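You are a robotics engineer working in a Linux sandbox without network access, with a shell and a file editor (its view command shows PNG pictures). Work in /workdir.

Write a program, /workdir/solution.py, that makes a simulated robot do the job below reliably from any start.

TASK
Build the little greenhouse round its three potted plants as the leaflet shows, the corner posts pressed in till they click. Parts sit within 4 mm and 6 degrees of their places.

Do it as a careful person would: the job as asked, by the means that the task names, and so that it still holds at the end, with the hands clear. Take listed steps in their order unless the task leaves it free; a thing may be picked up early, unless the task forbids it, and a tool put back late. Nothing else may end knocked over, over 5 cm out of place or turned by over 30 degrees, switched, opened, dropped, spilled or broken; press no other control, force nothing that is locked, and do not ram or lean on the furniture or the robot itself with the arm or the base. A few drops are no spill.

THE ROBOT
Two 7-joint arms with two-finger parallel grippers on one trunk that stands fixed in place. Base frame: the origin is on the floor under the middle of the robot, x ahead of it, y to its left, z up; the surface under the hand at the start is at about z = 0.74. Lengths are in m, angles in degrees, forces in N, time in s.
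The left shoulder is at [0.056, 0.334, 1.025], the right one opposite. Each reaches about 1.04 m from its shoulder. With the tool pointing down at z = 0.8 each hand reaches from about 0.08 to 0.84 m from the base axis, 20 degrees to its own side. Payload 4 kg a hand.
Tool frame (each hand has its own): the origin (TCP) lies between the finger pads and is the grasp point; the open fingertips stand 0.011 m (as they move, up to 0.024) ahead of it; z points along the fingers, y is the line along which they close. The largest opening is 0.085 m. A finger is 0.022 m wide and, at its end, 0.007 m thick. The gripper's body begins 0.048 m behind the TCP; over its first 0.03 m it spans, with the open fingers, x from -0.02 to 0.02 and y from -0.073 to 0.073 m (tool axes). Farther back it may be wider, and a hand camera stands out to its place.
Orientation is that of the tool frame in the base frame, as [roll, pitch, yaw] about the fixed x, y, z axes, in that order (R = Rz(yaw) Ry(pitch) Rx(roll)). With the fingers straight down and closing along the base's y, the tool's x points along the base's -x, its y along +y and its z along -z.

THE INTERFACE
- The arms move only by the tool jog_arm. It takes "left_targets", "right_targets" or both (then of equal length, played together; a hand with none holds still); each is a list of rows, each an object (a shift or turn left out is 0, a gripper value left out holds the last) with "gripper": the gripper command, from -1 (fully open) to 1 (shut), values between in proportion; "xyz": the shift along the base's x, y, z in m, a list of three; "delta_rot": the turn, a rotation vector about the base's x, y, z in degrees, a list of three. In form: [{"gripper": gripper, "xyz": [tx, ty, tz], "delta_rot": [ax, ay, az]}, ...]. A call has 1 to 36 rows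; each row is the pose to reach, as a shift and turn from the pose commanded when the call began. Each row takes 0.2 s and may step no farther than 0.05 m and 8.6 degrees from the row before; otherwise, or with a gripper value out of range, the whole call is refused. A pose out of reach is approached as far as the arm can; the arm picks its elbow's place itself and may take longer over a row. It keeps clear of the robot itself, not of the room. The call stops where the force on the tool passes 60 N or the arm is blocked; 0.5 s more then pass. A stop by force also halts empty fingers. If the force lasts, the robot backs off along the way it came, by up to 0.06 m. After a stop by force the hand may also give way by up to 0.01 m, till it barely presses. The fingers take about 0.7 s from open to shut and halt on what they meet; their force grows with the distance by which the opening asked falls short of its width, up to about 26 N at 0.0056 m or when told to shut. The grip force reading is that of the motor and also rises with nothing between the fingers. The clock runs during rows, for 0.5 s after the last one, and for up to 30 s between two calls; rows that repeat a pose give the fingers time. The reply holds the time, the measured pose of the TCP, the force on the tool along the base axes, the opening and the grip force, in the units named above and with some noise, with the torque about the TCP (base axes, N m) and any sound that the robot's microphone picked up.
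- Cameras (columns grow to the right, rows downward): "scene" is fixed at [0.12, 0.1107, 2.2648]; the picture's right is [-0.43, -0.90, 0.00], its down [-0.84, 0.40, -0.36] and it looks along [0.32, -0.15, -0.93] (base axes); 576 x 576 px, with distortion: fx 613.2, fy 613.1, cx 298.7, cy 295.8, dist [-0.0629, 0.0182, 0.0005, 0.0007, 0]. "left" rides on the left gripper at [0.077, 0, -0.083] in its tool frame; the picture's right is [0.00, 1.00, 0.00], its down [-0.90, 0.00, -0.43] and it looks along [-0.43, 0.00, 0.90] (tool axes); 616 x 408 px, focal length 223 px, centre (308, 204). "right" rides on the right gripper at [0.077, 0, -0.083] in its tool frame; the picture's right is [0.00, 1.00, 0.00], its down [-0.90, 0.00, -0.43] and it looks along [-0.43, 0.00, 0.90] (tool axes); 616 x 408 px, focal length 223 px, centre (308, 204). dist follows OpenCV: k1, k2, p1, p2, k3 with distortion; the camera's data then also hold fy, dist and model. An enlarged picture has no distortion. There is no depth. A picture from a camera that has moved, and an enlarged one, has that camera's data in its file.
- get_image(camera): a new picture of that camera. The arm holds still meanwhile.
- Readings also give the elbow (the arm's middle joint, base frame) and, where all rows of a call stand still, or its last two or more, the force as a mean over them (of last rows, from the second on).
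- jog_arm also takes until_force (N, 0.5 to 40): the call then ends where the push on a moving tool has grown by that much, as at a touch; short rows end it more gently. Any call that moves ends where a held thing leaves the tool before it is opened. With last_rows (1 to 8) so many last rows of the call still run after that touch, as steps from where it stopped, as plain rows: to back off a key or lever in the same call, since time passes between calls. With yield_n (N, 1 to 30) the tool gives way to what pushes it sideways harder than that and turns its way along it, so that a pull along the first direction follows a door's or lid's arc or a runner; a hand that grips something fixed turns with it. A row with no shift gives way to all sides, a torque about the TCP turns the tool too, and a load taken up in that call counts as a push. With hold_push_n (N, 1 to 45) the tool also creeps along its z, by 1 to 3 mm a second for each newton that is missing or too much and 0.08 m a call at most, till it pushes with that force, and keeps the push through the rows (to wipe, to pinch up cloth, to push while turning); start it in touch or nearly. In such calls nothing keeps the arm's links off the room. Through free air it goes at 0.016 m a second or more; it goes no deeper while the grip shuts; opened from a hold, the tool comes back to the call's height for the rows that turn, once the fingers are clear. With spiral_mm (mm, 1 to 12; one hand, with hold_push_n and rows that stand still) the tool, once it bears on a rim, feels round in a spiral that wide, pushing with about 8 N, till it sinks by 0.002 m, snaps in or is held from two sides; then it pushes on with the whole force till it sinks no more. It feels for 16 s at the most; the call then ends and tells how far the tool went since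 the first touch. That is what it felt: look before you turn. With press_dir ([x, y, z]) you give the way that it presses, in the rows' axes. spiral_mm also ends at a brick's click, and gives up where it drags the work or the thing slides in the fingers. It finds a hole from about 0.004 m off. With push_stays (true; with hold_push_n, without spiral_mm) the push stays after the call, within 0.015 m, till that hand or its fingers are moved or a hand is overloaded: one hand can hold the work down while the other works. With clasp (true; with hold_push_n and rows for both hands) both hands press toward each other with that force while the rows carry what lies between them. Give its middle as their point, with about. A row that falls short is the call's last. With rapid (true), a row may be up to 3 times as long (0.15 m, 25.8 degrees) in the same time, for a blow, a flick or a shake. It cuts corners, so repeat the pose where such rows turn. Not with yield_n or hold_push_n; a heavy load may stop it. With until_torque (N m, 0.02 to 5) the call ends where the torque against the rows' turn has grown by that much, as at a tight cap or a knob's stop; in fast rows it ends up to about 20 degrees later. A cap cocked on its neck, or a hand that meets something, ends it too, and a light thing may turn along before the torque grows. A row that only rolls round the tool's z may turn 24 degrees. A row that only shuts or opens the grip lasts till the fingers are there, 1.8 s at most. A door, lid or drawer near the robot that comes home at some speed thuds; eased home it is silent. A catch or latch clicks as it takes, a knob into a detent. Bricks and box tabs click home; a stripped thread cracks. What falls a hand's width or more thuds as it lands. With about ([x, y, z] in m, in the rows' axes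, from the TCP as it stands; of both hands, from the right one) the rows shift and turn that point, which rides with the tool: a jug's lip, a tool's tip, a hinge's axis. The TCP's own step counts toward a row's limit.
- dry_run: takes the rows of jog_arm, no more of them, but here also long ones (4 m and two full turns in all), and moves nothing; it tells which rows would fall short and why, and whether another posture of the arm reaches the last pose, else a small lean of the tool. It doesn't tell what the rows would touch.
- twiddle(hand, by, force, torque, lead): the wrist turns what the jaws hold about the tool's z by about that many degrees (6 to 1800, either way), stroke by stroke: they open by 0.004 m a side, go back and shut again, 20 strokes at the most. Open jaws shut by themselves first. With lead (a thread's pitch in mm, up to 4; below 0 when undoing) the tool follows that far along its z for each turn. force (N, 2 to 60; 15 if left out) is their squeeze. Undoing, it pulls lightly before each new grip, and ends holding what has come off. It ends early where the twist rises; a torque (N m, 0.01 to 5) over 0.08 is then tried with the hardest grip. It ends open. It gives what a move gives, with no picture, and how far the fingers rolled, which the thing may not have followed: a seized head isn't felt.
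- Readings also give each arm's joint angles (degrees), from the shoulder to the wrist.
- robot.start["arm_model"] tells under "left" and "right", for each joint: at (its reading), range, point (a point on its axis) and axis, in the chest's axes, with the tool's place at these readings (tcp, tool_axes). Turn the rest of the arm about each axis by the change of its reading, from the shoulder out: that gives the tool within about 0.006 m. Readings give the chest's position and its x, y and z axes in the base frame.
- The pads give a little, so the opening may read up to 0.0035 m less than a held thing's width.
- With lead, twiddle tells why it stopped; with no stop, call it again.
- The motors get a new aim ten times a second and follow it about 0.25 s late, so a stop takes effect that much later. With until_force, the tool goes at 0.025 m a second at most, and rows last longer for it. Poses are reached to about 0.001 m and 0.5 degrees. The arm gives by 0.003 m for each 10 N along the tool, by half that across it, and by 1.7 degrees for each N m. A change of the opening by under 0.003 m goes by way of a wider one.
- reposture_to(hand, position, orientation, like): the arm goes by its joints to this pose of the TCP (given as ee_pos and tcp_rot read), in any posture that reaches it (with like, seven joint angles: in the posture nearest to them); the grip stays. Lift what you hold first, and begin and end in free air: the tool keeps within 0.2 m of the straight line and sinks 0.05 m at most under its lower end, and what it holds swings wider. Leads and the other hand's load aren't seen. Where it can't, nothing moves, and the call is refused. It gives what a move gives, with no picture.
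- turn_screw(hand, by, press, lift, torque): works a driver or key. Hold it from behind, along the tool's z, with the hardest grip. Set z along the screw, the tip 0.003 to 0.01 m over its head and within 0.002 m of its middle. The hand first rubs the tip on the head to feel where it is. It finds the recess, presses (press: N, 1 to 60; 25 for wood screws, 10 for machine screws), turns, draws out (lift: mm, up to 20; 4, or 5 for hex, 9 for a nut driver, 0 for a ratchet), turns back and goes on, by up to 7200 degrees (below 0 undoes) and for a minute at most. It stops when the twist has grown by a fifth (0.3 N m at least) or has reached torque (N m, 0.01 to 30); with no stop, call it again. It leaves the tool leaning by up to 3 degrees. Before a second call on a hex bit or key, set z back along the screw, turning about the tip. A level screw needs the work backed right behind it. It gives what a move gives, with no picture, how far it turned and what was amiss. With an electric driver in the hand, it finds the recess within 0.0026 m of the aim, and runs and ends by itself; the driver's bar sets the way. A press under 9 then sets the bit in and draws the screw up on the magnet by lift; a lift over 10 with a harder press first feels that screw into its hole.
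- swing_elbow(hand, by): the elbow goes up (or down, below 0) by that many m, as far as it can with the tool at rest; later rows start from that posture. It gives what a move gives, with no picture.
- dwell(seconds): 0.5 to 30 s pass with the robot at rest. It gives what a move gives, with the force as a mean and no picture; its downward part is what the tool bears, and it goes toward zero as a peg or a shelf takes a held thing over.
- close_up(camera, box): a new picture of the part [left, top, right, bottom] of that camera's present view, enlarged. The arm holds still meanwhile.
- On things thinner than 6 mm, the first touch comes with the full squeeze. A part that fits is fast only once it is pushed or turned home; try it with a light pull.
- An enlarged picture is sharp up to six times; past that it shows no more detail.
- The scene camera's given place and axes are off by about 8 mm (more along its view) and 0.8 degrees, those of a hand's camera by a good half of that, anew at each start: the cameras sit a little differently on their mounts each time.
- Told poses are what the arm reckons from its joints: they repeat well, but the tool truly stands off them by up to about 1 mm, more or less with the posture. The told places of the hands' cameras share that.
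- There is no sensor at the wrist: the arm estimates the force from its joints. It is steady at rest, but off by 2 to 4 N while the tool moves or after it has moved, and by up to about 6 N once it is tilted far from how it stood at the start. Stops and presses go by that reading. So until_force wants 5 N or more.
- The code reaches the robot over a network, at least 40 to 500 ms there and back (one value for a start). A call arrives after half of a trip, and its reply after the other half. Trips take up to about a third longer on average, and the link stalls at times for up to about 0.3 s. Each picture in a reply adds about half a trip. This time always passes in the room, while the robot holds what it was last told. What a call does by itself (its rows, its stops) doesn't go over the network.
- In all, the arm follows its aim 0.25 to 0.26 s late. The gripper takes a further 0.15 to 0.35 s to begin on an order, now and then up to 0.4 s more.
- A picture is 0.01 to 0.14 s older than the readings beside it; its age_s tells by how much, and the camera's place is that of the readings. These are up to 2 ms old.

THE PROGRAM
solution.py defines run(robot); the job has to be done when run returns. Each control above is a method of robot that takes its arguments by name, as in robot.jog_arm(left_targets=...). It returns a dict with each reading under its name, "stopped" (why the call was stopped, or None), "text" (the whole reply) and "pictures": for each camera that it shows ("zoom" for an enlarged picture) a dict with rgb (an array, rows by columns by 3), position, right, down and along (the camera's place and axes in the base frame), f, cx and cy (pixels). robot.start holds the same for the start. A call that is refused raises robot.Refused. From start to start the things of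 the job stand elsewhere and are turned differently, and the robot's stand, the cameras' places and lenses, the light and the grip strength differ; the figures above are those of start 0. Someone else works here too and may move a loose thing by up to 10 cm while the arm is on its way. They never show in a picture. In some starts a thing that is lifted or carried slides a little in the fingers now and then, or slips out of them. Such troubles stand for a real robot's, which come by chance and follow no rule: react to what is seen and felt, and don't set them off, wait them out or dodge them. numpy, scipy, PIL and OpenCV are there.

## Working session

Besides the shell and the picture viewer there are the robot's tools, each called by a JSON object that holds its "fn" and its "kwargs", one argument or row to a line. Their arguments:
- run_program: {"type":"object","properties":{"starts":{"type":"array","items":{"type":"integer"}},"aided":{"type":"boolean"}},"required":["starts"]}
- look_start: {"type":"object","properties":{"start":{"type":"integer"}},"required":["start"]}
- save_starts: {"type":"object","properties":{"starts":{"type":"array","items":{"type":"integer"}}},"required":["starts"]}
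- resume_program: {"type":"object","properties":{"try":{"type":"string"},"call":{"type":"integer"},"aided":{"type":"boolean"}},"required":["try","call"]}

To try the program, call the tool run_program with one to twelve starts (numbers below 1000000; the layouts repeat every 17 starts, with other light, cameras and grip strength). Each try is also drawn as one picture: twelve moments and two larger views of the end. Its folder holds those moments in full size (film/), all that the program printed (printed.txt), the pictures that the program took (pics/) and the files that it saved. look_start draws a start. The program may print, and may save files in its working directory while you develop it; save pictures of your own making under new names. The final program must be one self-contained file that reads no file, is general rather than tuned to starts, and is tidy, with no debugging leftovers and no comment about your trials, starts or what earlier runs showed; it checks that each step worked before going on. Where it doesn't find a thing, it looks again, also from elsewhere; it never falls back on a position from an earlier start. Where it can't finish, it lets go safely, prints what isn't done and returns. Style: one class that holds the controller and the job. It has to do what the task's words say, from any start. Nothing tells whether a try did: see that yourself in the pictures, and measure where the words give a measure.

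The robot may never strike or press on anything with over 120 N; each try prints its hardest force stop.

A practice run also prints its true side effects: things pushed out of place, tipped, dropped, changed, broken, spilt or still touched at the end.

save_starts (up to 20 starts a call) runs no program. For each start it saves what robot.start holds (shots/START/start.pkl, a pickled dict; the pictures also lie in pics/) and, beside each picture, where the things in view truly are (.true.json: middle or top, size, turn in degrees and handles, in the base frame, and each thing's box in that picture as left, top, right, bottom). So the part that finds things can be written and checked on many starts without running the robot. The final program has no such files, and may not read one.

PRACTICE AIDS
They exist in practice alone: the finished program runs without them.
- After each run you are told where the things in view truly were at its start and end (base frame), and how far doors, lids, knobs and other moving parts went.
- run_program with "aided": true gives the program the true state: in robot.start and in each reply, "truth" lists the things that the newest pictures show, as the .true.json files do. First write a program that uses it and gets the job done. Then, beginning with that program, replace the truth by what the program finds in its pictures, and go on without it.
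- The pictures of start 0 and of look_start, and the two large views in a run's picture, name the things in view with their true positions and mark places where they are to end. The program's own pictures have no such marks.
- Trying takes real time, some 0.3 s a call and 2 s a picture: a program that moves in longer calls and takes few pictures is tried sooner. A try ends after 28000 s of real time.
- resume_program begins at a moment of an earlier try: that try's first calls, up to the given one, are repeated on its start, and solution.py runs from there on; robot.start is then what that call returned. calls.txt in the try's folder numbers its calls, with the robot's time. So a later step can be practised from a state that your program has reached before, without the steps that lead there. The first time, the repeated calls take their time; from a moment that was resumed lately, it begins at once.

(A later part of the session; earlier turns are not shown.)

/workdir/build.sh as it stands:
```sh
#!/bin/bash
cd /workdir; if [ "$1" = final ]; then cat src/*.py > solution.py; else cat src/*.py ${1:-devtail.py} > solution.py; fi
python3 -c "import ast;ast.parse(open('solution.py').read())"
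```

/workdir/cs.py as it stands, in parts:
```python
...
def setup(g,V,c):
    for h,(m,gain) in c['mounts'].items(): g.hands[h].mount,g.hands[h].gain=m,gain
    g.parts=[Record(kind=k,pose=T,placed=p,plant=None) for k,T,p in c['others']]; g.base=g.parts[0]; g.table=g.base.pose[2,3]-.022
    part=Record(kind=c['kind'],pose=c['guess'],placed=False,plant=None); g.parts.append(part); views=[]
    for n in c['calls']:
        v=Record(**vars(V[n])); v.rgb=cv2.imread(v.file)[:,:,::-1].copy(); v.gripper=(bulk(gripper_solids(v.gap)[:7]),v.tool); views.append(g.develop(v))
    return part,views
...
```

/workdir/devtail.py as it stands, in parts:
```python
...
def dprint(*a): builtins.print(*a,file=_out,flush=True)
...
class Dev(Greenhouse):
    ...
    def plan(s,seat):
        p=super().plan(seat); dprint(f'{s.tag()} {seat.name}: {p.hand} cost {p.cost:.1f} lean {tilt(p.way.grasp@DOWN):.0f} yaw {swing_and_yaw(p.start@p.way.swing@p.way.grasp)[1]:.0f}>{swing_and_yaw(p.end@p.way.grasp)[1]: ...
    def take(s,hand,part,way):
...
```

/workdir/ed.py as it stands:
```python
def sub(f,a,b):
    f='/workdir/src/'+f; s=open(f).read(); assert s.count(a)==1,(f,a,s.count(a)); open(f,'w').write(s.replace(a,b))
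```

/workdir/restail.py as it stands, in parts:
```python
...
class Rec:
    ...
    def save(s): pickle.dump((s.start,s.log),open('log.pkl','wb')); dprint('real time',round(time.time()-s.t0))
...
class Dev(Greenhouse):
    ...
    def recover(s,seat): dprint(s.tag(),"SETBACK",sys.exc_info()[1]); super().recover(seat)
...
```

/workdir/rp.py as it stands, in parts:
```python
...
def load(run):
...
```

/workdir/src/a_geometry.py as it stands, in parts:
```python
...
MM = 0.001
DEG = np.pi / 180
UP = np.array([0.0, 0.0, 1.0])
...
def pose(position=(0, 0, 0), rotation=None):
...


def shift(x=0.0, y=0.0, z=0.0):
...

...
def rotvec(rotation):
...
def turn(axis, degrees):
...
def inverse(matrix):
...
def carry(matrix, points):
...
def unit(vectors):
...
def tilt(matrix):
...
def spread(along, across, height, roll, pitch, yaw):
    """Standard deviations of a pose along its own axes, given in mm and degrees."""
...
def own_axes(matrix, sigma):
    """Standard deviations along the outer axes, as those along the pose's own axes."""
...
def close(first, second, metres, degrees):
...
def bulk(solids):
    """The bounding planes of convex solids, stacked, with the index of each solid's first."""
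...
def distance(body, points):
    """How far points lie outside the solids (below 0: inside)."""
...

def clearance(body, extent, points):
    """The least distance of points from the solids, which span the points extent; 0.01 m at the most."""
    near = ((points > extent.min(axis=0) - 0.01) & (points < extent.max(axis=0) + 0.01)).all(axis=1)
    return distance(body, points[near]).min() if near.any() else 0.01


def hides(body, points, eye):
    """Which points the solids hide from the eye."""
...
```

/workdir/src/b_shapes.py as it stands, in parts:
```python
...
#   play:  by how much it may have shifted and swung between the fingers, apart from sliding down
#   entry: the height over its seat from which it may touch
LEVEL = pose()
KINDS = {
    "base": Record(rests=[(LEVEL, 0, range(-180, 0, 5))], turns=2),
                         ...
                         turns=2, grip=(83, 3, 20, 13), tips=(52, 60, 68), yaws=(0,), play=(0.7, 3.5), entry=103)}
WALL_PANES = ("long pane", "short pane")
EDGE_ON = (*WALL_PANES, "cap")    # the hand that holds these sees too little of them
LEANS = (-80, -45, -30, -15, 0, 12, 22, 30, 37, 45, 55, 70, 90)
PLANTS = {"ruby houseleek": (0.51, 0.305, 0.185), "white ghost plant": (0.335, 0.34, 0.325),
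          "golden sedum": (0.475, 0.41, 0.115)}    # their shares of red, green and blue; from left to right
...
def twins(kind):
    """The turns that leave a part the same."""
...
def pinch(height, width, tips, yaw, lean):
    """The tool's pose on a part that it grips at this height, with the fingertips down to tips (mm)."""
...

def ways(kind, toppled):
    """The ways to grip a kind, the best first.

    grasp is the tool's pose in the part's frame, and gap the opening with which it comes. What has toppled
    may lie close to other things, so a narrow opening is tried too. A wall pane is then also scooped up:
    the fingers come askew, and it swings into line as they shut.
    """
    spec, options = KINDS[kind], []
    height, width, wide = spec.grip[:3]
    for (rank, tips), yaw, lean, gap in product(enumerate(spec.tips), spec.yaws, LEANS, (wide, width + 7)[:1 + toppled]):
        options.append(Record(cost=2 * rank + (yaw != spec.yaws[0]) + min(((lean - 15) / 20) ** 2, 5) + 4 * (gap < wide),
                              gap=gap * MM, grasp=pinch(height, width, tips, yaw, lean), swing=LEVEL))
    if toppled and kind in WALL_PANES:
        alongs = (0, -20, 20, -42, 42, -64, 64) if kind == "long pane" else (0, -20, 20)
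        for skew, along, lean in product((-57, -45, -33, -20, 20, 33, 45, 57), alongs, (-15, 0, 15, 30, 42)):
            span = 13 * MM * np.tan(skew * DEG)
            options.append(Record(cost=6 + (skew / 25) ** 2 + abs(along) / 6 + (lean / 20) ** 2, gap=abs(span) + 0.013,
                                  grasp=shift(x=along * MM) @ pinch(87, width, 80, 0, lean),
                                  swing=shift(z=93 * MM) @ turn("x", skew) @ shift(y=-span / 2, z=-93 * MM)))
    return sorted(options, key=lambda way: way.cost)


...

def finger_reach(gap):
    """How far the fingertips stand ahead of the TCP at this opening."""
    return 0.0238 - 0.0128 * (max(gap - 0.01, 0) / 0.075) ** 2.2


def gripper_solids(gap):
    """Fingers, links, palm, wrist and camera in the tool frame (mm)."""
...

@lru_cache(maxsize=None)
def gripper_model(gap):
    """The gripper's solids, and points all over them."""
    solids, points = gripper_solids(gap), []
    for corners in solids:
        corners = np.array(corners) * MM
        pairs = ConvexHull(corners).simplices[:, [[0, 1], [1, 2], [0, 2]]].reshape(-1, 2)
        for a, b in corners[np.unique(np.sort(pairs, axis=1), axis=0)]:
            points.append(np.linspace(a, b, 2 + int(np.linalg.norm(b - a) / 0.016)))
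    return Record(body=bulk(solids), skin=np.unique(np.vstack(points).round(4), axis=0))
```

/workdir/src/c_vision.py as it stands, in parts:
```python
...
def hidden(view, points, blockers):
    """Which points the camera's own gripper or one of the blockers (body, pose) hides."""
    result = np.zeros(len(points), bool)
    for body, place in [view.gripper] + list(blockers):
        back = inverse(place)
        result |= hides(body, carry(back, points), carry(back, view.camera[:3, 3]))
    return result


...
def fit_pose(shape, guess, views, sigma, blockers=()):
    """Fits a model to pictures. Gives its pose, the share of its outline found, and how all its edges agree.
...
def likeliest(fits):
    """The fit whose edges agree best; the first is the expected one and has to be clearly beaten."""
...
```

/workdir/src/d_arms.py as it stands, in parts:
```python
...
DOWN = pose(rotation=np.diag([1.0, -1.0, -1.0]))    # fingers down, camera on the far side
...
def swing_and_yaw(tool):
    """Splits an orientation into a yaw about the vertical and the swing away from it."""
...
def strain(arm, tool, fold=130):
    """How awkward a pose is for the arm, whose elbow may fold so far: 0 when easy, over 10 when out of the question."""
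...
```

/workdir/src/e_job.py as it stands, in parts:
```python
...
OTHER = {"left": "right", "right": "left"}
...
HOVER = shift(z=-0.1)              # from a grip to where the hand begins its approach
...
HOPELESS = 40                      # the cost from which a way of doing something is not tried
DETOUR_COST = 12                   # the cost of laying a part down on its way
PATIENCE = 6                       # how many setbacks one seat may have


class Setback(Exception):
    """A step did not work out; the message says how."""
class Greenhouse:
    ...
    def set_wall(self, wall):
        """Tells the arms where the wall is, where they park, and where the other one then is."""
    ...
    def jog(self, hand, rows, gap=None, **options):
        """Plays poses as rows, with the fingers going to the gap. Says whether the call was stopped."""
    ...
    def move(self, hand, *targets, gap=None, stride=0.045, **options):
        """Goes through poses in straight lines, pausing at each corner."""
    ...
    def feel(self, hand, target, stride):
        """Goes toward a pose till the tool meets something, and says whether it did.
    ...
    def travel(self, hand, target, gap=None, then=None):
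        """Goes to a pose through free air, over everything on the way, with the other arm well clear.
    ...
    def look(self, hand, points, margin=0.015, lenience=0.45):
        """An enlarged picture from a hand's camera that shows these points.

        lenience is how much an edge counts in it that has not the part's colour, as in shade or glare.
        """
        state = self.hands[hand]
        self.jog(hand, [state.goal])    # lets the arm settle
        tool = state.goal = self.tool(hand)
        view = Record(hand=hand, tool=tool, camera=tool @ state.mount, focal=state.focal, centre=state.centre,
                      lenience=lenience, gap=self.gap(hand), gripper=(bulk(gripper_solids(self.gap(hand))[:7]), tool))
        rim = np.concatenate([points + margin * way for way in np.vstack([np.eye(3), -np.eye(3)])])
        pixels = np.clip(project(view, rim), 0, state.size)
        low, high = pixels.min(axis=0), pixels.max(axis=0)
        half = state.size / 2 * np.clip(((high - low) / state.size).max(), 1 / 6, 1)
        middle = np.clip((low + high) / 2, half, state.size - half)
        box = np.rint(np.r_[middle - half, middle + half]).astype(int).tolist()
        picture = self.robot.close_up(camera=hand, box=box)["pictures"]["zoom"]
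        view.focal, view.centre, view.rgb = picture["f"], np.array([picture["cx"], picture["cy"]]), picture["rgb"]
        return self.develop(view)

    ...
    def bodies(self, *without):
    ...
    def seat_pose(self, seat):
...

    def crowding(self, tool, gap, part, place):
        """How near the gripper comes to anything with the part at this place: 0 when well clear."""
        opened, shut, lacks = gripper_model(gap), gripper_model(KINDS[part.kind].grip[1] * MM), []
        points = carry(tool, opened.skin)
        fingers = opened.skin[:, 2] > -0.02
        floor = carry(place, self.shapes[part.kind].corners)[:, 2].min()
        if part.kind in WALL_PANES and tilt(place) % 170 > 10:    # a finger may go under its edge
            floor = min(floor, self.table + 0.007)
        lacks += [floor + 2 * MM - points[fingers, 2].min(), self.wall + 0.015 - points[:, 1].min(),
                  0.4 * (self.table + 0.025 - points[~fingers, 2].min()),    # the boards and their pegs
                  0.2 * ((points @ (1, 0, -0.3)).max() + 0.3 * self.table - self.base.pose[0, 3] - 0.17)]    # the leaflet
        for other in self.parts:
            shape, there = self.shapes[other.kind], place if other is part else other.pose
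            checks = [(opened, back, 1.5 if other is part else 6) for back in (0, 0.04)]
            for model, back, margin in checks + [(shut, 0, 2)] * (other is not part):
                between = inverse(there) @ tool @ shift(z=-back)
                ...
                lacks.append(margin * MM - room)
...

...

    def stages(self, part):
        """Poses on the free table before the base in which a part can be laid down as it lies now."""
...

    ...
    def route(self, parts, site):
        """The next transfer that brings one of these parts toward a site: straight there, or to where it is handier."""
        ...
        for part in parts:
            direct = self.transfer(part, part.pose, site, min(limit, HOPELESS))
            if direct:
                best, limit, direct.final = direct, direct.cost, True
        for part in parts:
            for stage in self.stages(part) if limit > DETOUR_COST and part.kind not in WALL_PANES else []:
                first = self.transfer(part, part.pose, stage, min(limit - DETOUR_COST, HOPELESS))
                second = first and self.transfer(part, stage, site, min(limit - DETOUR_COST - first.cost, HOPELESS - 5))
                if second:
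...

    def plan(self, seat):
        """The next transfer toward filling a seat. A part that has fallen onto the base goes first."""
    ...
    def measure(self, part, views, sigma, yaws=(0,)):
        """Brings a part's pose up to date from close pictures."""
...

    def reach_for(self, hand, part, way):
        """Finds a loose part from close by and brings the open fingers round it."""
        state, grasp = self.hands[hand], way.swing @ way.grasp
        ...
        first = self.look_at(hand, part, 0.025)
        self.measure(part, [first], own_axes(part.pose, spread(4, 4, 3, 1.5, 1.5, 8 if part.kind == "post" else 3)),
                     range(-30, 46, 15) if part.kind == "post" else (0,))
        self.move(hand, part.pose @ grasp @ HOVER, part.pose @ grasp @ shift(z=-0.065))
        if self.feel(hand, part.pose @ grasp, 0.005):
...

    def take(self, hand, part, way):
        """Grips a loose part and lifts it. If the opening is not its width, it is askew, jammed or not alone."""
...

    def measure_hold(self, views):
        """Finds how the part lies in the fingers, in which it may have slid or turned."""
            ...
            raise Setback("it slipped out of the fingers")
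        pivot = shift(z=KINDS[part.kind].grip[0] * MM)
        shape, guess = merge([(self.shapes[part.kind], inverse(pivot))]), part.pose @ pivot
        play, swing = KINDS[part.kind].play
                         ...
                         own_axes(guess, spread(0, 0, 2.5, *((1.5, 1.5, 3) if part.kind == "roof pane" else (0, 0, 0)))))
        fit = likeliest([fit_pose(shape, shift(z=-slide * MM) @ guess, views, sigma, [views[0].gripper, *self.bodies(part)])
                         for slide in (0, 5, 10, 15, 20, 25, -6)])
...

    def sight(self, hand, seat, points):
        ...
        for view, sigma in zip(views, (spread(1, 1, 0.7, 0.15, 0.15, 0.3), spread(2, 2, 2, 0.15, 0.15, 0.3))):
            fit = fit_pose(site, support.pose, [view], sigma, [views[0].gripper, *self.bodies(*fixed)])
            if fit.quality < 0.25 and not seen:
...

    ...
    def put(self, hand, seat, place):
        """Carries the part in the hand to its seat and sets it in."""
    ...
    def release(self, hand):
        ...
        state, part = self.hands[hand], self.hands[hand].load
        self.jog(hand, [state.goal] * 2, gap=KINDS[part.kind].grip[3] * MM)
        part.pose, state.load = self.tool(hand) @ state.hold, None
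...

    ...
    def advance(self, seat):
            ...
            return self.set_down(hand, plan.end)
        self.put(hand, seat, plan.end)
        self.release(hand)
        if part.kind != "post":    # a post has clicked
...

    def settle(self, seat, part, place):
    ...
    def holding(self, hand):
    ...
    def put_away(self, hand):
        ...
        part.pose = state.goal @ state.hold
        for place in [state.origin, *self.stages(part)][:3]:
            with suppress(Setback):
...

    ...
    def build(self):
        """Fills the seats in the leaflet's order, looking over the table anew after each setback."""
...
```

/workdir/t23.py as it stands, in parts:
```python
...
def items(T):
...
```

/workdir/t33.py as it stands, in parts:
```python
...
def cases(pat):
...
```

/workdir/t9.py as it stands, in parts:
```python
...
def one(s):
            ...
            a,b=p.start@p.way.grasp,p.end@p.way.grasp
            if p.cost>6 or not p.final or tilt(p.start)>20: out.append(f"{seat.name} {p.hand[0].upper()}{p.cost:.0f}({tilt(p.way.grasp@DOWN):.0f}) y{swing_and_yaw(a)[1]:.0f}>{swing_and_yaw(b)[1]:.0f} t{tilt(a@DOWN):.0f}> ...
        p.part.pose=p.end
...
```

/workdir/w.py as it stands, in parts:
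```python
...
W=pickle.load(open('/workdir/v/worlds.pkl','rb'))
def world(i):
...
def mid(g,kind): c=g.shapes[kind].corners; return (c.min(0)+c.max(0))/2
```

```bash
cd /workdir && grep -n "\.grip\[\|\.gripper\|centred\|\.origin\|ways(" src/*.py && python3 - <<'E'
from ed import sub
# ---- shapes
sub('b_shapes.py','''#   entry: the height over its seat from which it may touch
LEVEL = pose()
KINDS = {''','''#   entry: the height over its seat from which it may touch
LEVEL = pose()
KINDS = {''')
sub('b_shapes.py','''WALL_PANES = ("long pane", "short pane")
''','''# The edges by which a toppled part can be picked up, apart from their twins: the middle (mm), the turn
# that brings z to point out of the edge, half its length, how far the fingers may go in, its thickness.
EDGES = {"long pane": [((0, 0, 93), LEVEL, 94.5, 13, 3), ((94.5, 0, 46.5), turn("y", 90), 46.5, 13, 3)],
         "short pane": [((0, 0, 93), LEVEL, 49.5, 13, 3), ((49.5, 0, 46.5), turn("y", 90), 46.5, 13, 3)],
         "roof pane": [((0, 27 * side, 1.5), turn("x", -90 * side), 101.5, 13, 3) for side in (1, -1)],
         "cap": [((0, 11.9 * side, 1.4), turn("x", -90 * side), 100, 6.4, 2.8) for side in (1, -1)],
         "post": [((9 * side, 0, 30), turn("y", 90 * side), 22, 14, 18) for side in (1, -1)]}
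WALL_PANES = ("long pane", "short pane")
''')
s=open('src/b_shapes.py').read()
a=s.index('def ways(kind, toppled):'); b=s.index('def finger_reach')
s=s[:a]+'''@lru_cache(maxsize=None)
def ways(kind, toppled):
    """The usual ways to grip a kind, the best first.

    In the part's frame, grasp is the tool's pose and pivot the point between the pads. The fingers come
    opened to gap, shut to width and open to leave. What has toppled may lie close to other things, so a
    narrow opening is tried too.
    """
    spec, options = KINDS[kind], []
    height, width, wide, leave = spec.grip
    for (rank, tips), yaw, lean, gap in product(enumerate(spec.tips), spec.yaws, LEANS, (wide, width + 7)[:1 + toppled]):
        options.append(Record(cost=2 * rank + (yaw != spec.yaws[0]) + min(((lean - 15) / 20) ** 2, 5) + 4 * (gap < wide),
                              grasp=pinch(height, width, tips, yaw, lean), swing=LEVEL, pivot=UP * height * MM,
                              gap=gap * MM, width=width * MM, leave=leave * MM))
    return sorted(options, key=lambda way: way.cost)


@lru_cache(maxsize=None)
def scoops(kind):
    """The ways to pick up a toppled part by an edge. The fingers may come askew: it swings into line as they shut."""
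    options = []
    for (middle, turned, half, depth, width), skew, lean in product(EDGES.get(kind, []), SKEWS, (-30, -15, 0, 15, 30, 42)):
        span = depth * np.tan(skew * DEG)
        for along in np.linspace(6 - half, half - 6, 1 + 2 * round(half / 22)):
            spot = pose(np.array(middle) * MM) @ turned @ shift(x=along * MM)
            options.append(Record(cost=6 + (skew / 25) ** 2 + (lean / 1.6 / depth) ** 2,
                                  grasp=spot @ pinch(-depth / 2, width, -depth, 0, lean),
                                  swing=spot @ turn("x", skew) @ shift(y=-span / 2 * MM) @ inverse(spot),
                                  pivot=carry(spot, -UP * depth / 2 * MM),
                                  gap=(abs(span) + width + 10) * MM, width=width * MM, leave=(width + 10) * MM))
    return sorted(options, key=lambda way: way.cost)


'''+s[b:]
open('src/b_shapes.py','w').write(s)
sub('b_shapes.py','''PLANTS = {''','''SKEWS = (-57, -45, -33, -20, 0, 20, 33, 45, 57)
PLANTS = {''')
# ---- vision
sub('c_vision.py','''    """Which points the camera's own gripper or one of the blockers (body, pose) hides."""''','''    """Which points a gripper or one of the blockers (body, pose) hides."""''')
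sub('c_vision.py','[view.gripper] + list(blockers)','[*view.grippers, *blockers]')
# ---- job
sub('e_job.py','''        view = Record(hand=hand, tool=tool, camera=tool @ state.mount, focal=state.focal, centre=state.centre,
                      lenience=lenience, gap=self.gap(hand), gripper=(bulk(gripper_solids(self.gap(hand))[:7]), tool))
''','''        grippers = [(bulk(gripper_solids(self.gap(name))[:7]), self.tool(name)) for name in self.hands]
        view = Record(hand=hand, tool=tool, camera=tool @ state.mount, focal=state.focal, centre=state.centre,
                      lenience=lenience, gap=self.gap(hand), grippers=grippers)
''')
sub('e_job.py','''        fit = likeliest([fit_pose(shape, shift(z=-slide * MM) @ guess, views, sigma, [views[0].gripper, *self.bodies(part)])''','''        fit = likeliest([fit_pose(shape, shift(z=-slide * MM) @ guess, views, sigma, self.bodies(part))''')
sub('e_job.py','''[view], sigma, [views[0].gripper, *self.bodies(*fixed)])''','''[view], sigma, self.bodies(*fixed))''')
sub('e_job.py','''        pivot = shift(z=KINDS[part.kind].grip[0] * MM)
''','''        pivot = pose(state.way.pivot)
''')
sub('e_job.py','''DETOUR_COST = 12                   # the cost of laying a part down on its way
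''','''DETOUR_COST = 12                   # the cost of laying a part down on its way
RELAY_COST = 8                     # the cost of passing it to the other hand
''')
s=open('src/e_job.py').read()
a=s.index('    def crowding('); b=s.index('    def stages(')
s=s[:a]+'''    def crowding(self, tool, gaps, part, place):
        """How near the gripper, open and shut, comes to anything with the part at this place: 0 when well clear."""
        opened, shut = (gripper_model(gap) for gap in gaps)
        points = carry(tool, opened.skin)
        fingers = opened.skin[:, 2] > -0.02
        floor = carry(place, self.shapes[part.kind].corners)[:, 2].min()
        if gaps[1] < 4 * MM and tilt(place) % 170 > 10:    # a finger may go under a thin edge
            floor = min(floor, self.table + 0.007)
        lacks = [floor + 2 * MM - points[fingers, 2].min(), self.wall + 0.015 - points[:, 1].min(),
                 0.4 * (self.table + 0.025 - points[~fingers, 2].min()),    # the boards and their pegs
                 0.2 * ((points @ (1, 0, -0.3)).max() + 0.3 * self.table - self.base.pose[0, 3] - 0.17)]    # the leaflet
        for other in self.parts:
            shape, there = self.shapes[other.kind], place if other is part else other.pose
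            checks = [(opened, back, 1.5 if other is part else 6) for back in (0, 0.04)]
            for model, back, margin in checks + [(shut, 0, 2)] * (other is not part):
                lacks.append(margin * MM - room_between(shape, model, inverse(there) @ tool @ shift(z=-back)))
        return (max(0, *lacks) / (1.2 * MM)) ** 2

    def easiest(self, hand, grasp, gaps, part, place, limit):
        """Of the turns that leave a part the same, the one in which it is handled best there; with its cost."""
        arm, best, options = self.hands[hand].arm, (limit, None), []
        for twin in twins(part.kind) if limit > 0 else []:
            tool = place @ twin @ grasp
            cost = max(strain(arm, there) for there in (tool, tool @ HOVER, shift(z=0.13) @ tool))
            lean, yaw = tilt(tool @ DOWN), swing_and_yaw(tool)[1]
            options.append((cost + (lean / 45) ** 2 + (lean / 55) ** 6 + (yaw / 150) ** 2, twin))
        for cost, twin in sorted(options, key=lambda option: option[0]):
            if cost < best[0]:
                cost += self.crowding(place @ twin @ grasp, gaps, part, place @ twin)
                best = min(best, (cost, twin), key=lambda option: option[0])
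        return best

    def taking(self, hand, way, part, place, limit):
        """The cost of taking a part from a place in some way, and the part's pose for it; None if over the limit."""
        grasp = way.swing @ way.grasp
        failures = sum(tried.hand == hand and close(tried.way.swing @ tried.way.grasp, grasp, 0.015, 14)
                       for tried in self.attempts)
        price = way.cost + (5 * max(0, failures - 1) if way.swing is LEVEL else 12 * failures)
        cost, twin = self.easiest(hand, grasp, (way.gap, way.width), part, place, limit - price)
        return None if twin is None else Record(cost=price + cost, way=way, place=place @ twin)

    def leaving(self, hand, way, part, place, limit):
        """The same for letting go of it at a place. A grip far from its middle costs more."""
        price = abs(way.pivot[0]) / (6 * MM)
        cost, twin = self.easiest(hand, way.grasp, (way.leave, way.width), part, place, limit - price)
        return None if twin is None else Record(cost=price + cost, way=way, place=place @ twin)

    def transfer(self, part, start, end, limit):
        """The easiest way, under a limit of cost, to bring a part from one pose to another; else None."""
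        best, toppled = None, bool(tilt(start) > 10)
        options = ways(part.kind, toppled) + scoops(part.kind) * (toppled and part.kind in WALL_PANES)
        for way, hand in product(options, self.hands):
            take = self.taking(hand, way, part, start, limit - abs(way.pivot[0]) / (6 * MM))
            leave = take and self.leaving(hand, way, part, end, limit - take.cost)
            if leave:
                limit = take.cost + leave.cost
                best = Record(cost=limit, part=part, hand=hand, way=way, start=take.place, end=leave.place, relay=None)
        return best

    def meeting(self, part, grips):
        """Where in the air both hands can best hold a part at once, with the cost. grips: each one's grasp and opening."""
        (left, left_gap), (right, right_gap) = grips["left"], grips["right"]
        across = left[:3, 2] - right[:3, 2]
        rooms = (room_between(gripper_model(left_gap), gripper_model(right_gap),
                              shift(z=back) @ inverse(left) @ right @ shift(z=-other_back))
                 for back, other_back in ((0, 0), (0.04, 0), (0, 0.04)))
        if np.linalg.norm(across) < 1.1 or any(room < 8 * MM for room in rooms):
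            return np.inf, None
        sideways = unit(np.cross(across, (0.6, 0.48, 0.64)))
        facing = pose(rotation=[sideways, -unit(across), np.cross(unit(across), sideways)])
        options = []
        for angle in range(0, 360, 20):
            place = shift(0.56, 0, self.table + 0.36) @ turn("y", angle) @ facing @ pose(-(left + right)[:3, 3] / 2)
            options.append((sum(max(strain(self.hands[hand].arm, there, 112) for there in (tool, tool @ HOVER))
                                + (tilt(tool @ DOWN) / 70) ** 4 + (swing_and_yaw(tool)[1] / 140) ** 4
                                for hand, tool in (("left", place @ left), ("right", place @ right))), place))
        return min(options, key=lambda option: option[0])

    def relay(self, part, site, limit):
        """The easiest way, under a limit, to pick up a toppled part by an edge and pass it to the other hand for a site."""
        best, endings = None, {}
        for hand in self.hands:
            leaves = (self.leaving(hand, way, part, site, 12 - way.cost) for way in ways(part.kind, False))
            endings[OTHER[hand]] = [(RELAY_COST + leave.way.cost + leave.cost, leave) for leave in leaves if leave]
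        for way, hand in product(scoops(part.kind), self.hands):
            take = self.taking(hand, way, part, part.pose, limit - min([cost for cost, _ in endings[hand]], default=limit))
            for (cost, leave), twin in product(endings[hand] if take else [], twins(part.kind)):
                if take.cost + cost < limit:
                    grips = {hand: (way.grasp, way.leave), OTHER[hand]: (twin @ leave.way.grasp, leave.way.gap)}
                    effort, place = self.meeting(part, grips)
                    if take.cost + cost + effort < limit:
                        limit = take.cost + cost + effort
                        best = Record(cost=limit, part=part, hand=hand, way=way, start=take.place, end=leave.place,
                                      relay=Record(place=place, twin=twin, way=leave.way))
        return best

'''+s[b:]
open('src/e_job.py','w').write(s)
sub('e_job.py','''            direct = self.transfer(part, part.pose, site, min(limit, HOPELESS))
            if direct:
                best, limit, direct.final = direct, direct.cost, True
''','''            direct = self.transfer(part, part.pose, site, min(limit, HOPELESS))
            if tilt(part.pose) > 10:
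                direct = self.relay(part, site, direct.cost if direct else min(limit, HOPELESS + RELAY_COST)) or direct
            if direct:
                best, limit, direct.final = direct, direct.cost, True
''')
sub('a_geometry.py','''def clearance(body, extent, points):
    """The least distance of points from the solids, which span the points extent; 0.01 m at the most."""
    near = ((points > extent.min(axis=0) - 0.01) & (points < extent.max(axis=0) + 0.01)).all(axis=1)
    return distance(body, points[near]).min() if near.any() else 0.01
''','''def clearance(model, points):
    """The least distance of points from a model's solids; 0.01 m at the most."""
    near = ((points > model.corners.min(axis=0) - 0.01) & (points < model.corners.max(axis=0) + 0.01)).all(axis=1)
    return distance(model.body, points[near]).min() if near.any() else 0.01


def room_between(first, second, between):
    """The clearance of two models, given the second's pose in the first's frame."""
    return min(clearance(first, carry(between, second.skin)), clearance(second, carry(inverse(between), first.skin)))
''')
sub('b_shapes.py','''    return Record(body=bulk(solids), skin=''','''    return Record(body=bulk(solids), corners=np.vstack(solids) * MM, skin=''')
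# ---- taking
sub('e_job.py','''    def reach_for(self, hand, part, way):
        """Finds a loose part from close by and brings the open fingers round it."""''','''    def reach_for(self, hand, part, way, doubt):
        """Finds a part from close by and brings the open fingers round it. doubt: how far off its pose may be."""''')
sub('e_job.py','''        self.measure(part, [first], own_axes(part.pose, spread(4, 4, 3, 1.5, 1.5, 8 if part.kind == "post" else 3)),
                     range(-30, 46, 15) if part.kind == "post" else (0,))
''','''        self.measure(part, [first], own_axes(part.pose, doubt), range(-30, 46, 15) if part.kind == "post" else (0,))
''')
s=open('src/e_job.py').read()
a=s.index('    def take(self'); b=s.index('    def measure_hold(')
s=s[:a]+'''    def grip(self, hand, part, way):
        """Shuts the fingers on a part, which they draw to their middle."""
        state = self.hands[hand]
        self.jog(hand, [state.goal], gap=0)
        hold = inverse(self.tool(hand)) @ part.pose @ way.swing
        state.load, state.way, state.hold, self.sounds = part, way, shift(y=-carry(hold, way.pivot)[1]) @ hold, ""

    def gripped(self, hand, skew=0.0):
        """Whether the opening is the width of the load. If not, it is askew, jammed or not alone."""
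        return -2.4 < (self.gap(hand) - self.hands[hand].way.width) / MM < 1.2 + 20 * np.tan(skew)

    def take(self, hand, part, way):
        """Grips a loose part and lifts it."""
        state, skew = self.hands[hand], np.linalg.norm(rotvec(way.swing[:3, :3]))
        self.reach_for(hand, part, way, spread(4, 4, 3, 1.5, 1.5, 8 if part.kind == "post" else 3))
        self.grip(hand, part, way)
        state.origins, low = [part.pose @ way.swing], state.goal
        if self.gripped(hand, skew):
            if not self.move(hand, shift(z=0.03 + 0.07 * np.sin(skew)) @ low, stride=0.006) and self.gripped(hand):
                return
        if self.holding(hand):
            self.feel(hand, low, 0.005)
            self.jog(hand, [state.goal] * 2, gap=way.gap)
            state.load = None
        raise Setback("it did not come up cleanly in the fingers")

    def hand_over(self, hand, relay):
        """Passes the part in a hand to the other one."""
        giver, part, taker = self.hands[hand], self.hands[hand].load, OTHER[hand]
        self.travel(hand, relay.place @ inverse(giver.hold))
        part.pose, free, gap = giver.goal @ giver.hold @ relay.twin, taker, relay.way.gap
        try:
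            self.reach_for(taker, part, relay.way, spread(4, 4, 4, 3, 3, 3))
            self.grip(taker, part, relay.way)
            if not self.gripped(taker):
                raise Setback("the other hand did not get hold of it")
            self.hands[taker].origins, free, gap = [], hand, giver.way.leave
        finally:
            state = self.hands[free]
            self.jog(free, [state.goal] * 2, gap=gap)
            state.load = None
            self.move(free, state.goal @ HOVER, stride=0.012)
            self.travel(free, state.parked)

'''+s[b:]
open('src/e_job.py','w').write(s)
sub('e_job.py','gap=KINDS[part.kind].grip[3] * MM)','gap=state.way.leave)')
sub('e_job.py','[state.origin, *self.stages(part)]','[*state.origins, *self.stages(part)]')
sub('e_job.py','''        self.put(hand, seat, plan.end)
''','''        if plan.relay:
            self.hand_over(hand, plan.relay)
            hand = OTHER[hand]
        self.put(hand, seat, plan.end)
''')
E
sed -i 's/v.gripper=(bulk(gripper_solids(v.gap)\[:7\]),v.tool)/v.grippers=[(bulk(gripper_solids(v.gap)[:7]),v.tool)]/' cs.py
cat > t72.py <<'E'
from w import *
def desc(g,p,r):
    if not r: return 'NONE'
    w=r.way; T=r.start@w.swing@w.grasp
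    s=f"{r.hand} {r.cost:.0f} skew {np.linalg.norm(rotvec(w.swing[:3,:3]))/DEG:.0f} at {(w.pivot*1000).round()} tool {tilt(T@DOWN):.0f} crowd {g.crowding(T,(w.gap,w.width),p,r.start):.0f}"+('' if r.final else ' STAGE')
    if r.relay:
        A=r.relay.place@w.grasp; B=r.relay.place@r.relay.twin@r.relay.way.grasp
        s+=f" RELAY A t{tilt(A@DOWN):.0f} y{swing_and_yaw(A)[1]:.0f} B t{tilt(B@DOWN):.0f} y{swing_and_yaw(B)[1]:.0f} lean {tilt(r.relay.way.grasp@DOWN):.0f}"
    return s
def one(i):
    g,p,seat=world(i)
    if p is None: return None
    t=time.time(); r=g.route([p],g.seat_pose(seat)); m=carry(p.pose,mid(g,p.kind))-g.base.pose[:3,3]
    return f"{W[i]['name']} {p.kind} {m.round(3)} t{tilt(p.pose):.0f} {desc(g,p,r)} {time.time()-t:.0f}s"
if __name__=='__main__':
    from multiprocessing import Pool
    for r in Pool(2).imap(one,[int(a) for a in sys.argv[1:]] or range(len(W))):
        if r: print(r,flush=True)
E
time python3 t72.py
```

```text
src/b_shapes.py:99:def ways(kind, toppled):
src/b_shapes.py:107:    height, width, wide = spec.grip[:3]
src/b_shapes.py:121:def centred(hold, kind):
src/b_shapes.py:123:    return shift(y=-carry(hold, (0, 0, KINDS[kind].grip[0] * MM))[1]) @ hold
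src/c_vision.py:47:    for body, place in [view.gripper] + list(blockers):
src/e_job.py:441:        opened, shut, lacks = gripper_model(gap), gripper_model(KINDS[part.kind].grip[1] * MM), []
src/e_job.py:476:        best, leave_gap = None, KINDS[part.kind].grip[3] * MM
src/e_job.py:477:        for way, hand in product(ways(part.kind, bool(tilt(start) > 10)), self.hands):
src/e_job.py:584:        state, width, skew = self.hands[hand], KINDS[part.kind].grip[1] * MM, tilt(way.swing) * DEG
src/e_job.py:587:        state.load, state.origin, self.sounds = part, part.pose @ way.swing, ""
src/e_job.py:588:        state.hold, gripped = centred(inverse(self.tool(hand)) @ state.origin, part.kind), state.goal
src/e_job.py:604:        pivot = shift(z=KINDS[part.kind].grip[0] * MM)
src/e_job.py:609:        fit = likeliest([fit_pose(shape, shift(z=-slide * MM) @ guess, views, sigma, [views[0].gripper, *self.bodies(part)])
src/e_job.py:624:            fit = fit_pose(site, support.pose, [view], sigma, [views[0].gripper, *self.bodies(*fixed)])
src/e_job.py:688:        self.jog(hand, [state.goal] * 2, gap=KINDS[part.kind].grip[3] * MM)
src/e_job.py:734:        for place in [state.origin, *self.stages(part)][:3]:
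0 016_start200 post [ 0.169  0.205 -0.012] t90 left 18 skew 0 at [-2.  0. 14.] tool 15 crowd 3 RELAY A t53 y-71 B t53 y-9 lean 12 3s
2 016_start201 post [ 0.118  0.055 -0.012] t90 left 19 skew 0 at [ 2.  0. 14.] tool 15 crowd 0 RELAY A t38 y103 B t38 y3 lean 12 7s
3 016_start201 post [ 0.086  0.034 -0.012] t90 NONE 25s
4 016_start202 post [0.101 0.293 0.045] t39 left 7 skew 0 at [ 0.  0. 72.] tool 18 crowd 0 0s
6 016_start203 post [ 0.037 -0.151  0.005] t99 right 16 skew 0 at [ 2.  0. 30.] tool 25 crowd 0 RELAY A t42 y-106 B t42 y-13 lean 22 3s
7 016_start203 post [ 0.176  0.383 -0.002] t103 left 19 skew 0 at [-2.  0. 14.] tool 18 crowd 0 RELAY A t49 y-93 B t49 y-87 lean 22 6s
8 016_start203 post [0.055 0.04  0.011] t90 left 22 skew 0 at [-2.  0. 14.] tool 30 crowd 1 RELAY A t38 y-89 B t38 y-91 lean 45 13s
9 016_start205 pot [-0.103 -0.06   0.001] t80 left 33 skew 0 at [ 0.  0. 38.] tool 30 crowd 21 STAGE 76s
10 016_start205 pot [-0.166 -0.114  0.001] t79 right 13 skew 0 at [ 0.  0. 38.] tool 24 crowd 0 4s
11 016_start205 post [ 0.084  0.172 -0.003] t90 right 15 skew 0 at [ 0.  0. 72.] tool 45 crowd 5 2s
12 016_start205 post [-0.048 -0.148  0.005] t100 right 15 skew 0 at [-2.  0. 30.] tool 10 crowd 0 RELAY A t45 y80 B t45 y-2 lean 12 3s
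13 016_start207 pot [-0.138 -0.272  0.01 ] t79 left 28 skew 0 at [ 0.  0. 38.] tool 48 crowd 17 14s
14 016_start207 post [ 0.055 -0.155  0.004] t99 right 15 skew 0 at [-2.  0. 30.] tool 9 crowd 0 RELAY A t45 y80 B t45 y-2 lean 12 2s
15 016_start207 post [-0.097 -0.091 -0.012] t90 right 16 skew 0 at [ 0.  0. 72.] tool 35 crowd 2 3s
16 017_start208 long pane [0.01  0.283 0.015] t104 left 20 skew 45 at [88.  0. 67.] tool 46 crowd 0 RELAY A t35 y87 B t35 y-87 lean 22 9s
17 017_start209 cap [-0.145  0.167 -0.003] t118 left 16 skew 0 at [38.  9.  1.] tool 28 crowd 0 RELAY A t45 y25 B t45 y-3 lean 22 1s
18 017_start210 post [ 0.181  0.323 -0.009] t94 left 17 skew 0 at [-2.  0. 14.] tool 26 crowd 0 RELAY A t49 y-93 B t49 y-87 lean 22 5s
19 017_start212 long pane [-0.157  0.009 -0.01 ] t92 left 19 skew 57 at [-22.   0.  86.] tool 38 crowd 1 7s
20 017_start213 cap [-0.109  0.248  0.004] t123 left 17 skew 0 at [38.  9.  1.] tool 34 crowd 0 RELAY A t45 y25 B t45 y-3 lean 22 3s
21 017_start214 post [-0.043 -0.13   0.009] t104 right 15 skew 0 at [-2.  0. 14.] tool 14 crowd 0 RELAY A t45 y80 B t45 y-2 lean 12 3s
22 017_start214 frame [ 0.119 -0.17   0.009] t177 NONE 0s
23 017_start215 post [ 0.09   0.032 -0.012] t90 NONE 42s
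24 017_start217 long pane [0.044 0.308 0.008] t89 left 11 skew 45 at [ 0.  0. 86.] tool 46 crowd 0 4s
25 017_start218 short pane [-0.054  0.261  0.011] t90 left 26 skew 57 at [43.  0. 46.] tool 35 crowd 0 RELAY A t36 y-94 B t36 y-86 lean 37 11s
26 017_start219 short pane [0.044 0.222 0.037] t90 left 17 skew 20 at [43.  0.  6.] tool 5 crowd 0 RELAY A t40 y86 B t40 y-86 lean 12 7s
27 019_start220 long pane [ 0.102  0.054 -0.005] t103 NONE 21s
28 019_start221 short pane [-0.113  0.127 -0.005] t81 left 11 skew 45 at [ 0.  0. 86.] tool 43 crowd 0 3s
29 019_start225 long pane [-0.008  0.201  0.011] t90 right 11 skew 45 at [ 0.  0. 86.] tool 45 crowd 0 3s
30 019_start226 long pane [0.037 0.215 0.029] t24 left 15 skew 20 at [44.  0. 86.] tool 4 crowd 0 2s
31 019_start226 long pane [-0.111  0.055 -0.007] t103 left 30 skew 57 at [88.  0. 46.] tool 52 crowd 4 RELAY A t42 y87 B t42 y93 lean 22 19s
32 019_start227 long pane [ 0.12  -0.139 -0.013] t91 right 25 skew 57 at [88.  0.  6.] tool 33 crowd 4 RELAY A t44 y-86 B t44 y-94 lean 12 19s
33 020_start231 cap [-0.203  0.168 -0.012] t50 left 18 skew 0 at [-94.   9.   1.] tool 40 crowd 0 RELAY A t45 y31 B t45 y-1 lean 30 2s
34 021_start240 short pane [-0.008  0.199  0.031] t90 left 15 skew 20 at [ 0.  0. 86.] tool 45 crowd 0 5s
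35 021_start241 short pane [-0.005  0.163  0.025] t84 left 17 skew 20 at [43.  0. 46.] tool 15 crowd 0 RELAY A t40 y86 B t40 y-86 lean 12 6s
37 021_start242 short pane [-0.03   0.161  0.008] t90 left 15 skew 33 at [-22.   0.  86.] tool 56 crowd 0 4s
38 021_start243 long pane [0.057 0.188 0.084] t43 left 1 skew 0 at [ 0.  0. 83.] tool 21 crowd 0 1s
39 021_start244 long pane [-0.04   0.138  0.015] t143 left 15 skew 20 at [-44.   0.  86.] tool 23 crowd 0 4s
40 021_start245 post [ 0.101  0.091 -0.012] t90 right 36 skew 0 at [ 0.  0. 72.] tool 45 crowd 22 19s
42 024_start305 cap [-0.13   0.262  0.001] t18 left 3 skew 0 at [ 0.  0. 13.] tool 35 crowd 0 0s
real	3m11.809s
user	6m4.351s
sys	0m0.594s
```

```bash
cd /workdir && python3 - <<'E'
from ed import sub
sub('b_shapes.py','''         "post": [((9 * side''','''         "frame": [((0, 55 * side, 0), turn("x", 180), 80, 12, 18) for side in (1, -1)],
         "post": [((9 * side''')
s=open('devtail.py').read()
s=s.replace("""{"" if p.final else "STAGE"}'); return p""","""{"" if p.final else "STAGE"}'+(f' RELAY at {p.way.pivot*1000} tool {tilt(p.start@p.way.swing@p.way.grasp@DOWN):.0f}' if p.relay else '')); return p
    def hand_over(s,hand,relay):
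        n=len(s.robot.log)
        try: super().hand_over(hand,relay)
        finally:
            for i,(nm,k,r) in enumerate(s.robot.log[n:]):
                if nm!='close_up' and isinstance(r,dict): dprint('  HAND',n+i+1,nm,[(h[0],len(k.get(h+'_targets',[]))) for h in s.hands if h+'_targets' in k],[(r[h+'_finger_gap'],r[h+'_wrist_force'],np.round(r[h+'_joint angles']).astype(int).tolist()) for h in s.hands],r['stopped'])""")
open('devtail.py','w').write(s)
s=open('t9.py').read()
s=s.replace("""+('' if p.final else f' STAGE""","""+(' RELAY' if p.relay else '')+('' if p.final else f' STAGE""")
open('t9.py','w').write(s)
E
./build.sh; head -5 t3.py; python3 t72.py 22; time python3 t9.py | cut -c1-420
```

```text
# offline survey with a replayed robot
import os; os.environ['OMP_NUM_THREADS']=os.environ['OPENBLAS_NUM_THREADS']='1'
from rp import *
from lay import layout
cv2.setNumThreads(1)
22 017_start214 frame [ 0.119 -0.17   0.009] t177 right 18 skew 0 at [-74. -55.   6.] tool 16 crowd 0 RELAY A t72 y-78 B t72 y78 lean 22 16s
0 [ 0.675 -0.015] 3s far wall pane L8(45) y-90>-90 t45>45;
1 [ 0.625 -0.015] 4s potted white ghost plant R7(45) y86>90 t35>45; near roof pane R11(30) y-153>27 t30>15;
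2 [ 0.575 -0.015] 1s 
3 [0.625 0.085] 1s 
4 [ 0.625 -0.015] 1s 
5 [0.575 0.085] 1s near roof pane R11(30) y-143>27 t30>15;
6 [0.625 0.085] 1s 
7 [ 0.625 -0.015] 1s 
8 [ 0.675 -0.015] 2s far wall pane L8(45) y-90>-90 t45>45;
9 [ 0.625 -0.015] 1s 
10 [0.625 0.085] 30s potted ruby houseleek R8(90) y-88>-43 t11>11 STAGE [0.454 0.004 0.757]; potted ruby houseleek R6(45) y-42>0 t35>45; near roof pane R2(22) y-28>-28 t22>22 STAGE [0.475 0.035 0.74 ]; ridge cap L7(12) y-72>-90 t49>12;
11 [0.575 0.085] 22s potted ruby houseleek R8(90) y-96>-51 t9>9 STAGE [0.408 0.158 0.758]; potted ruby houseleek R6(45) y-52>0 t36>45;
12 [ 0.675 -0.015] 50s potted golden sedum R8(90) y-99>-54 t10>10 STAGE [ 0.509 -0.091  0.757]; potted golden sedum R7(45) y-54>60 t35>45; far wall pane L8(45) y-90>-90 t45>45;
13 [0.575 0.035] 1s 
14 [0.625 0.135] 1s 
15 [0.675 0.085] 1s roof frame R9(30) y90>90 t30>30;
16 [0.675 0.085] 1s roof frame R18(30) y86>90 t30>30;
real	1m22.592s
user	2m6.356s
sys	0m0.255s
```

{"fn": "run_program", "kwargs": {
  "starts": [323,339],
  "aided": true
}}

```text
start 323: the program ran to its end; ended at 792 s after 451 calls; force stops 0; side effects: none; picture: runs/033_start323/film.png
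truly, at the start (base frame, m): potted ruby houseleek middle [0.561, -0.459, 0.773], turned -71.0 degrees; potted white ghost plant middle [0.486, -0.224, 0.783], turned -126.0 degrees; potted golden sedum middle [0.528, -0.099, 0.774], turned -64.0 degrees; long wall pane middle [0.673, 0.286, 0.795], turned -90.0 degrees; long wall pane middle [0.723, 0.286, 0.795], turned -90.0 degrees; short wall pane middle [0.622, 0.356, 0.795], turned -90.0 degrees; short wall pane middle [0.623, 0.216, 0.795], turned -90.0 degrees; roof frame middle [0.779, -0.366, 0.771], turned -38.0 degrees; roof pane middle [0.552, 0.322, 0.766], turned -85.0 degrees; roof pane middle [0.61, -0.305, 0.766], turned -90.0 degrees; ridge cap middle [0.49, 0.053, 0.754], turned -88.0 degrees; corner post middle [0.777, 0.376, 0.809], turned -90.0 degrees; corner post middle [0.777, 0.316, 0.809], turned -90.0 degrees; corner post middle [0.777, 0.256, 0.809], turned -90.0 degrees; corner post middle [0.777, 0.196, 0.809], turned -90.0 degrees; greenhouse roof board middle [0.645, -0.305, 0.748], turned -90.0 degrees
truly, at the end (base frame, m): potted ruby houseleek middle [0.674, 0.045, 0.795], turned -102.0 degrees; potted white ghost plant middle [0.674, -0.015, 0.796], turned -36.0 degrees; potted golden sedum middle [0.675, -0.075, 0.796], turned -124.0 degrees; long wall pane middle [0.73, -0.015, 0.808], turned -90.0 degrees; long wall pane middle [0.62, -0.014, 0.808], turned -90.0 degrees; short wall pane middle [0.676, 0.084, 0.808], turned 180.0 degrees; short wall pane middle [0.675, -0.116, 0.808], turned 0.0 degrees; roof frame middle [0.675, -0.015, 0.879], turned 90.0 degrees; roof pane middle [0.713, -0.016, 0.887], turned -90.0 degrees; roof pane middle [0.636, -0.014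, 0.887], turned -90.0 degrees; ridge cap middle [0.675, -0.014, 0.904], turned -90.0 degrees; corner post middle [0.62, -0.115, 0.806], turned -90.0 degrees; corner post middle [0.73, 0.085, 0.806], turned -90.0 degrees; corner post middle [0.62, 0.085, 0.806], turned -90.0 degrees; corner post middle [0.73, -0.115, 0.806], turned -90.0 degrees; greenhouse roof board middle [0.645, -0.305, 0.748], turned -90.0 degrees
The greenhouse is built.

start 339: the program ran to its end; ended at 773 s after 453 calls; force stops 0; side effects: none; picture: runs/033_start339/film.png
truly, at the start (base frame, m): potted ruby houseleek middle [0.539, -0.323, 0.782], turned -170.0 degrees; potted white ghost plant middle [0.509, 0.076, 0.774], turned 127.0 degrees; potted golden sedum middle [0.493, 0.0, 0.774], turned -98.0 degrees; long wall pane middle [0.679, 0.38, 0.795], turned -90.0 degrees; long wall pane middle [0.729, 0.38, 0.795], turned -90.0 degrees; short wall pane middle [0.629, 0.45, 0.795], turned -90.0 degrees; short wall pane middle [0.629, 0.31, 0.795], turned -90.0 degrees; roof frame middle [0.773, -0.233, 0.771], turned -94.0 degrees; roof pane middle [0.565, 0.38, 0.766], turned -90.0 degrees; roof pane middle [0.61, -0.205, 0.766], turned -90.0 degrees; ridge cap middle [0.502, 0.38, 0.765], turned -90.0 degrees; corner post middle [0.783, 0.47, 0.809], turned -90.0 degrees; corner post middle [0.783, 0.41, 0.809], turned -90.0 degrees; corner post middle [0.783, 0.35, 0.809], turned -90.0 degrees; corner post middle [0.783, 0.29, 0.809], turned -90.0 degrees; greenhouse pane board middle [0.645, 0.38, 0.755], turned -90.0 degrees
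truly, at the end (base frame, m): potted ruby houseleek middle [0.676, 0.145, 0.795], turned -79.0 degrees; potted white ghost plant middle [0.675, 0.085, 0.796], turned 40.0 degrees; potted golden sedum middle [0.675, 0.026, 0.796], turned -161.0 degrees; long wall pane middle [0.73, 0.085, 0.808], turned -90.0 degrees; long wall pane middle [0.62, 0.085, 0.808], turned 90.0 degrees; short wall pane middle [0.676, 0.185, 0.808], turned 180.0 degrees; short wall pane middle [0.676, -0.015, 0.808], turned 0.0 degrees; roof frame middle [0.676, 0.085, 0.879], turned -90.0 degrees; roof pane middle [0.714, 0.085, 0.887], turned -90.0 degrees; roof pane middle [0.638, 0.085, 0.887], turned -90.0 degrees; ridge cap middle [0.676, 0.085, 0.904], turned 90.0 degrees; corner post middle [0.62, 0.185, 0.806], turned -90.0 degrees; corner post middle [0.62, -0.015, 0.806], turned -90.0 degrees; corner post middle [0.73, 0.185, 0.806], turned -90.0 degrees; corner post middle [0.73, -0.015, 0.806], turned -90.0 degrees; greenhouse roof board middle [0.645, -0.205, 0.748], turned -90.0 degrees
The greenhouse is built.
```

```bash
cd /workdir && cat > mkres.sh <<'E'
#!/bin/bash
# usage: mkres.sh devrun seats_done fallkind|None [stop_after_seats]
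cd /workdir; (sed '/^import sys/,$d' devtail.py; cat <<F
import sys
def run(robot):
    robot=Rec(robot); robot.cases=[]
    start,_=pickle.load(open('/workdir/runs/$1/log.pkl','rb')); C=pickle.load(open('/workdir/runs/$1/cases.pkl','rb'))[-1]
    robot.start=start; g=Dev(robot); g.reading=robot.dwell(seconds=0.5)
    for h,x in g.hands.items(): x.mount,x.gain=C['mounts'][h]; x.goal=g.tool(h); x.gap=g.gap(h)
    k,p,_=C['others'][0]; g.base=Record(kind=k,pose=p,placed=True,plant=None,examined=False); g.parts=[g.base]; g.table=p[2,3]-0.022; g.set_wall(p[1,3]-.625)
    for s in g.seats[:$2]:
        q=Record(kind=s.kind,pose=None,plant=s.plant,examined=False); g.settle(s,q,g.seat_pose(s)); g.parts.append(q)
    low=min(g.hands,key=lambda h:g.tool(h)[2,3]); seat=g.seats[$2]
    if '$3'!='None': g.fall=Record(kind='$3',spot=np.r_[g.tool(low)[:2,3],g.table],site=g.seat_pose(seat))
    for s in g.seats[$2+${4:-1}:]: s.part=True
    seek=g.seek
    global PATIENCE; PATIENCE=3
    g.recover(seat)
    done=g.seats[$2+${4:-1}:]
    class L(list):
        def __iter__(s):
            if sys._getframe(1).f_code.co_name=='build': return iter([x for x in list.__iter__(s) if not any(x is d for d in done)])
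            return list.__iter__(s)
    for s in done: s.part=None
    g.seats=L(g.seats)
    try: g.build()
    finally: robot.save(); pickle.dump(robot.cases,open('cases.pkl','wb'))
F
) > restail.py; ./build.sh restail.py
E
chmod +x mkres.sh; ./mkres.sh 033_start323 14 None
```

```text
(no output)
```

{"fn": "resume_program", "kwargs": {
  "try": "031_start323",
  "call": 426,
  "aided": true
}}

```text
start 323: the program ran to its end; ended at 922 s after 88 calls; force stops 0; side effects: none; picture: runs/034_start323/film.png
truly, at the start (base frame, m): potted ruby houseleek middle [0.561, -0.459, 0.773], turned -71.0 degrees; potted white ghost plant middle [0.486, -0.224, 0.783], turned -126.0 degrees; potted golden sedum middle [0.528, -0.099, 0.774], turned -64.0 degrees; long wall pane middle [0.673, 0.286, 0.795], turned -90.0 degrees; long wall pane middle [0.723, 0.286, 0.795], turned -90.0 degrees; short wall pane middle [0.622, 0.356, 0.795], turned -90.0 degrees; short wall pane middle [0.623, 0.216, 0.795], turned -90.0 degrees; roof frame middle [0.779, -0.366, 0.771], turned -38.0 degrees; roof pane middle [0.552, 0.322, 0.766], turned -85.0 degrees; roof pane middle [0.61, -0.305, 0.766], turned -90.0 degrees; ridge cap middle [0.49, 0.053, 0.754], turned -88.0 degrees; corner post middle [0.777, 0.376, 0.809], turned -90.0 degrees; corner post middle [0.777, 0.316, 0.809], turned -90.0 degrees; corner post middle [0.777, 0.256, 0.809], turned -90.0 degrees; corner post middle [0.777, 0.196, 0.809], turned -90.0 degrees; greenhouse roof board middle [0.645, -0.305, 0.748], turned -90.0 degrees
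truly, at the end (base frame, m): potted ruby houseleek middle [0.675, 0.046, 0.795], turned -101.0 degrees; potted white ghost plant middle [0.675, -0.015, 0.796], turned -36.0 degrees; potted golden sedum middle [0.675, -0.075, 0.796], turned -124.0 degrees; long wall pane middle [0.73, -0.016, 0.808], turned -90.0 degrees; long wall pane middle [0.62, -0.016, 0.808], turned -90.0 degrees; short wall pane middle [0.676, -0.116, 0.808], turned 180.0 degrees; short wall pane middle [0.676, 0.084, 0.808], turned 0.0 degrees; roof frame middle [0.674, -0.015, 0.879], turned 90.0 degrees; roof pane middle [0.712, -0.014, 0.887], turned -90.0 degrees; roof pane middle [0.636, -0.014, 0.887], turned -90.0 degrees; ridge cap middle [0.674, -0.015, 0.904], turned -90.0 degrees; corner post middle [0.62, 0.085, 0.806], turned -90.0 degrees; corner post middle [0.73, 0.085, 0.806], turned -90.0 degrees; corner post middle [0.62, -0.115, 0.806], turned -90.0 degrees; corner post middle [0.73, -0.115, 0.806], turned -90.0 degrees; greenhouse roof board middle [0.645, -0.305, 0.748], turned -90.0 degrees
The greenhouse is built.
```

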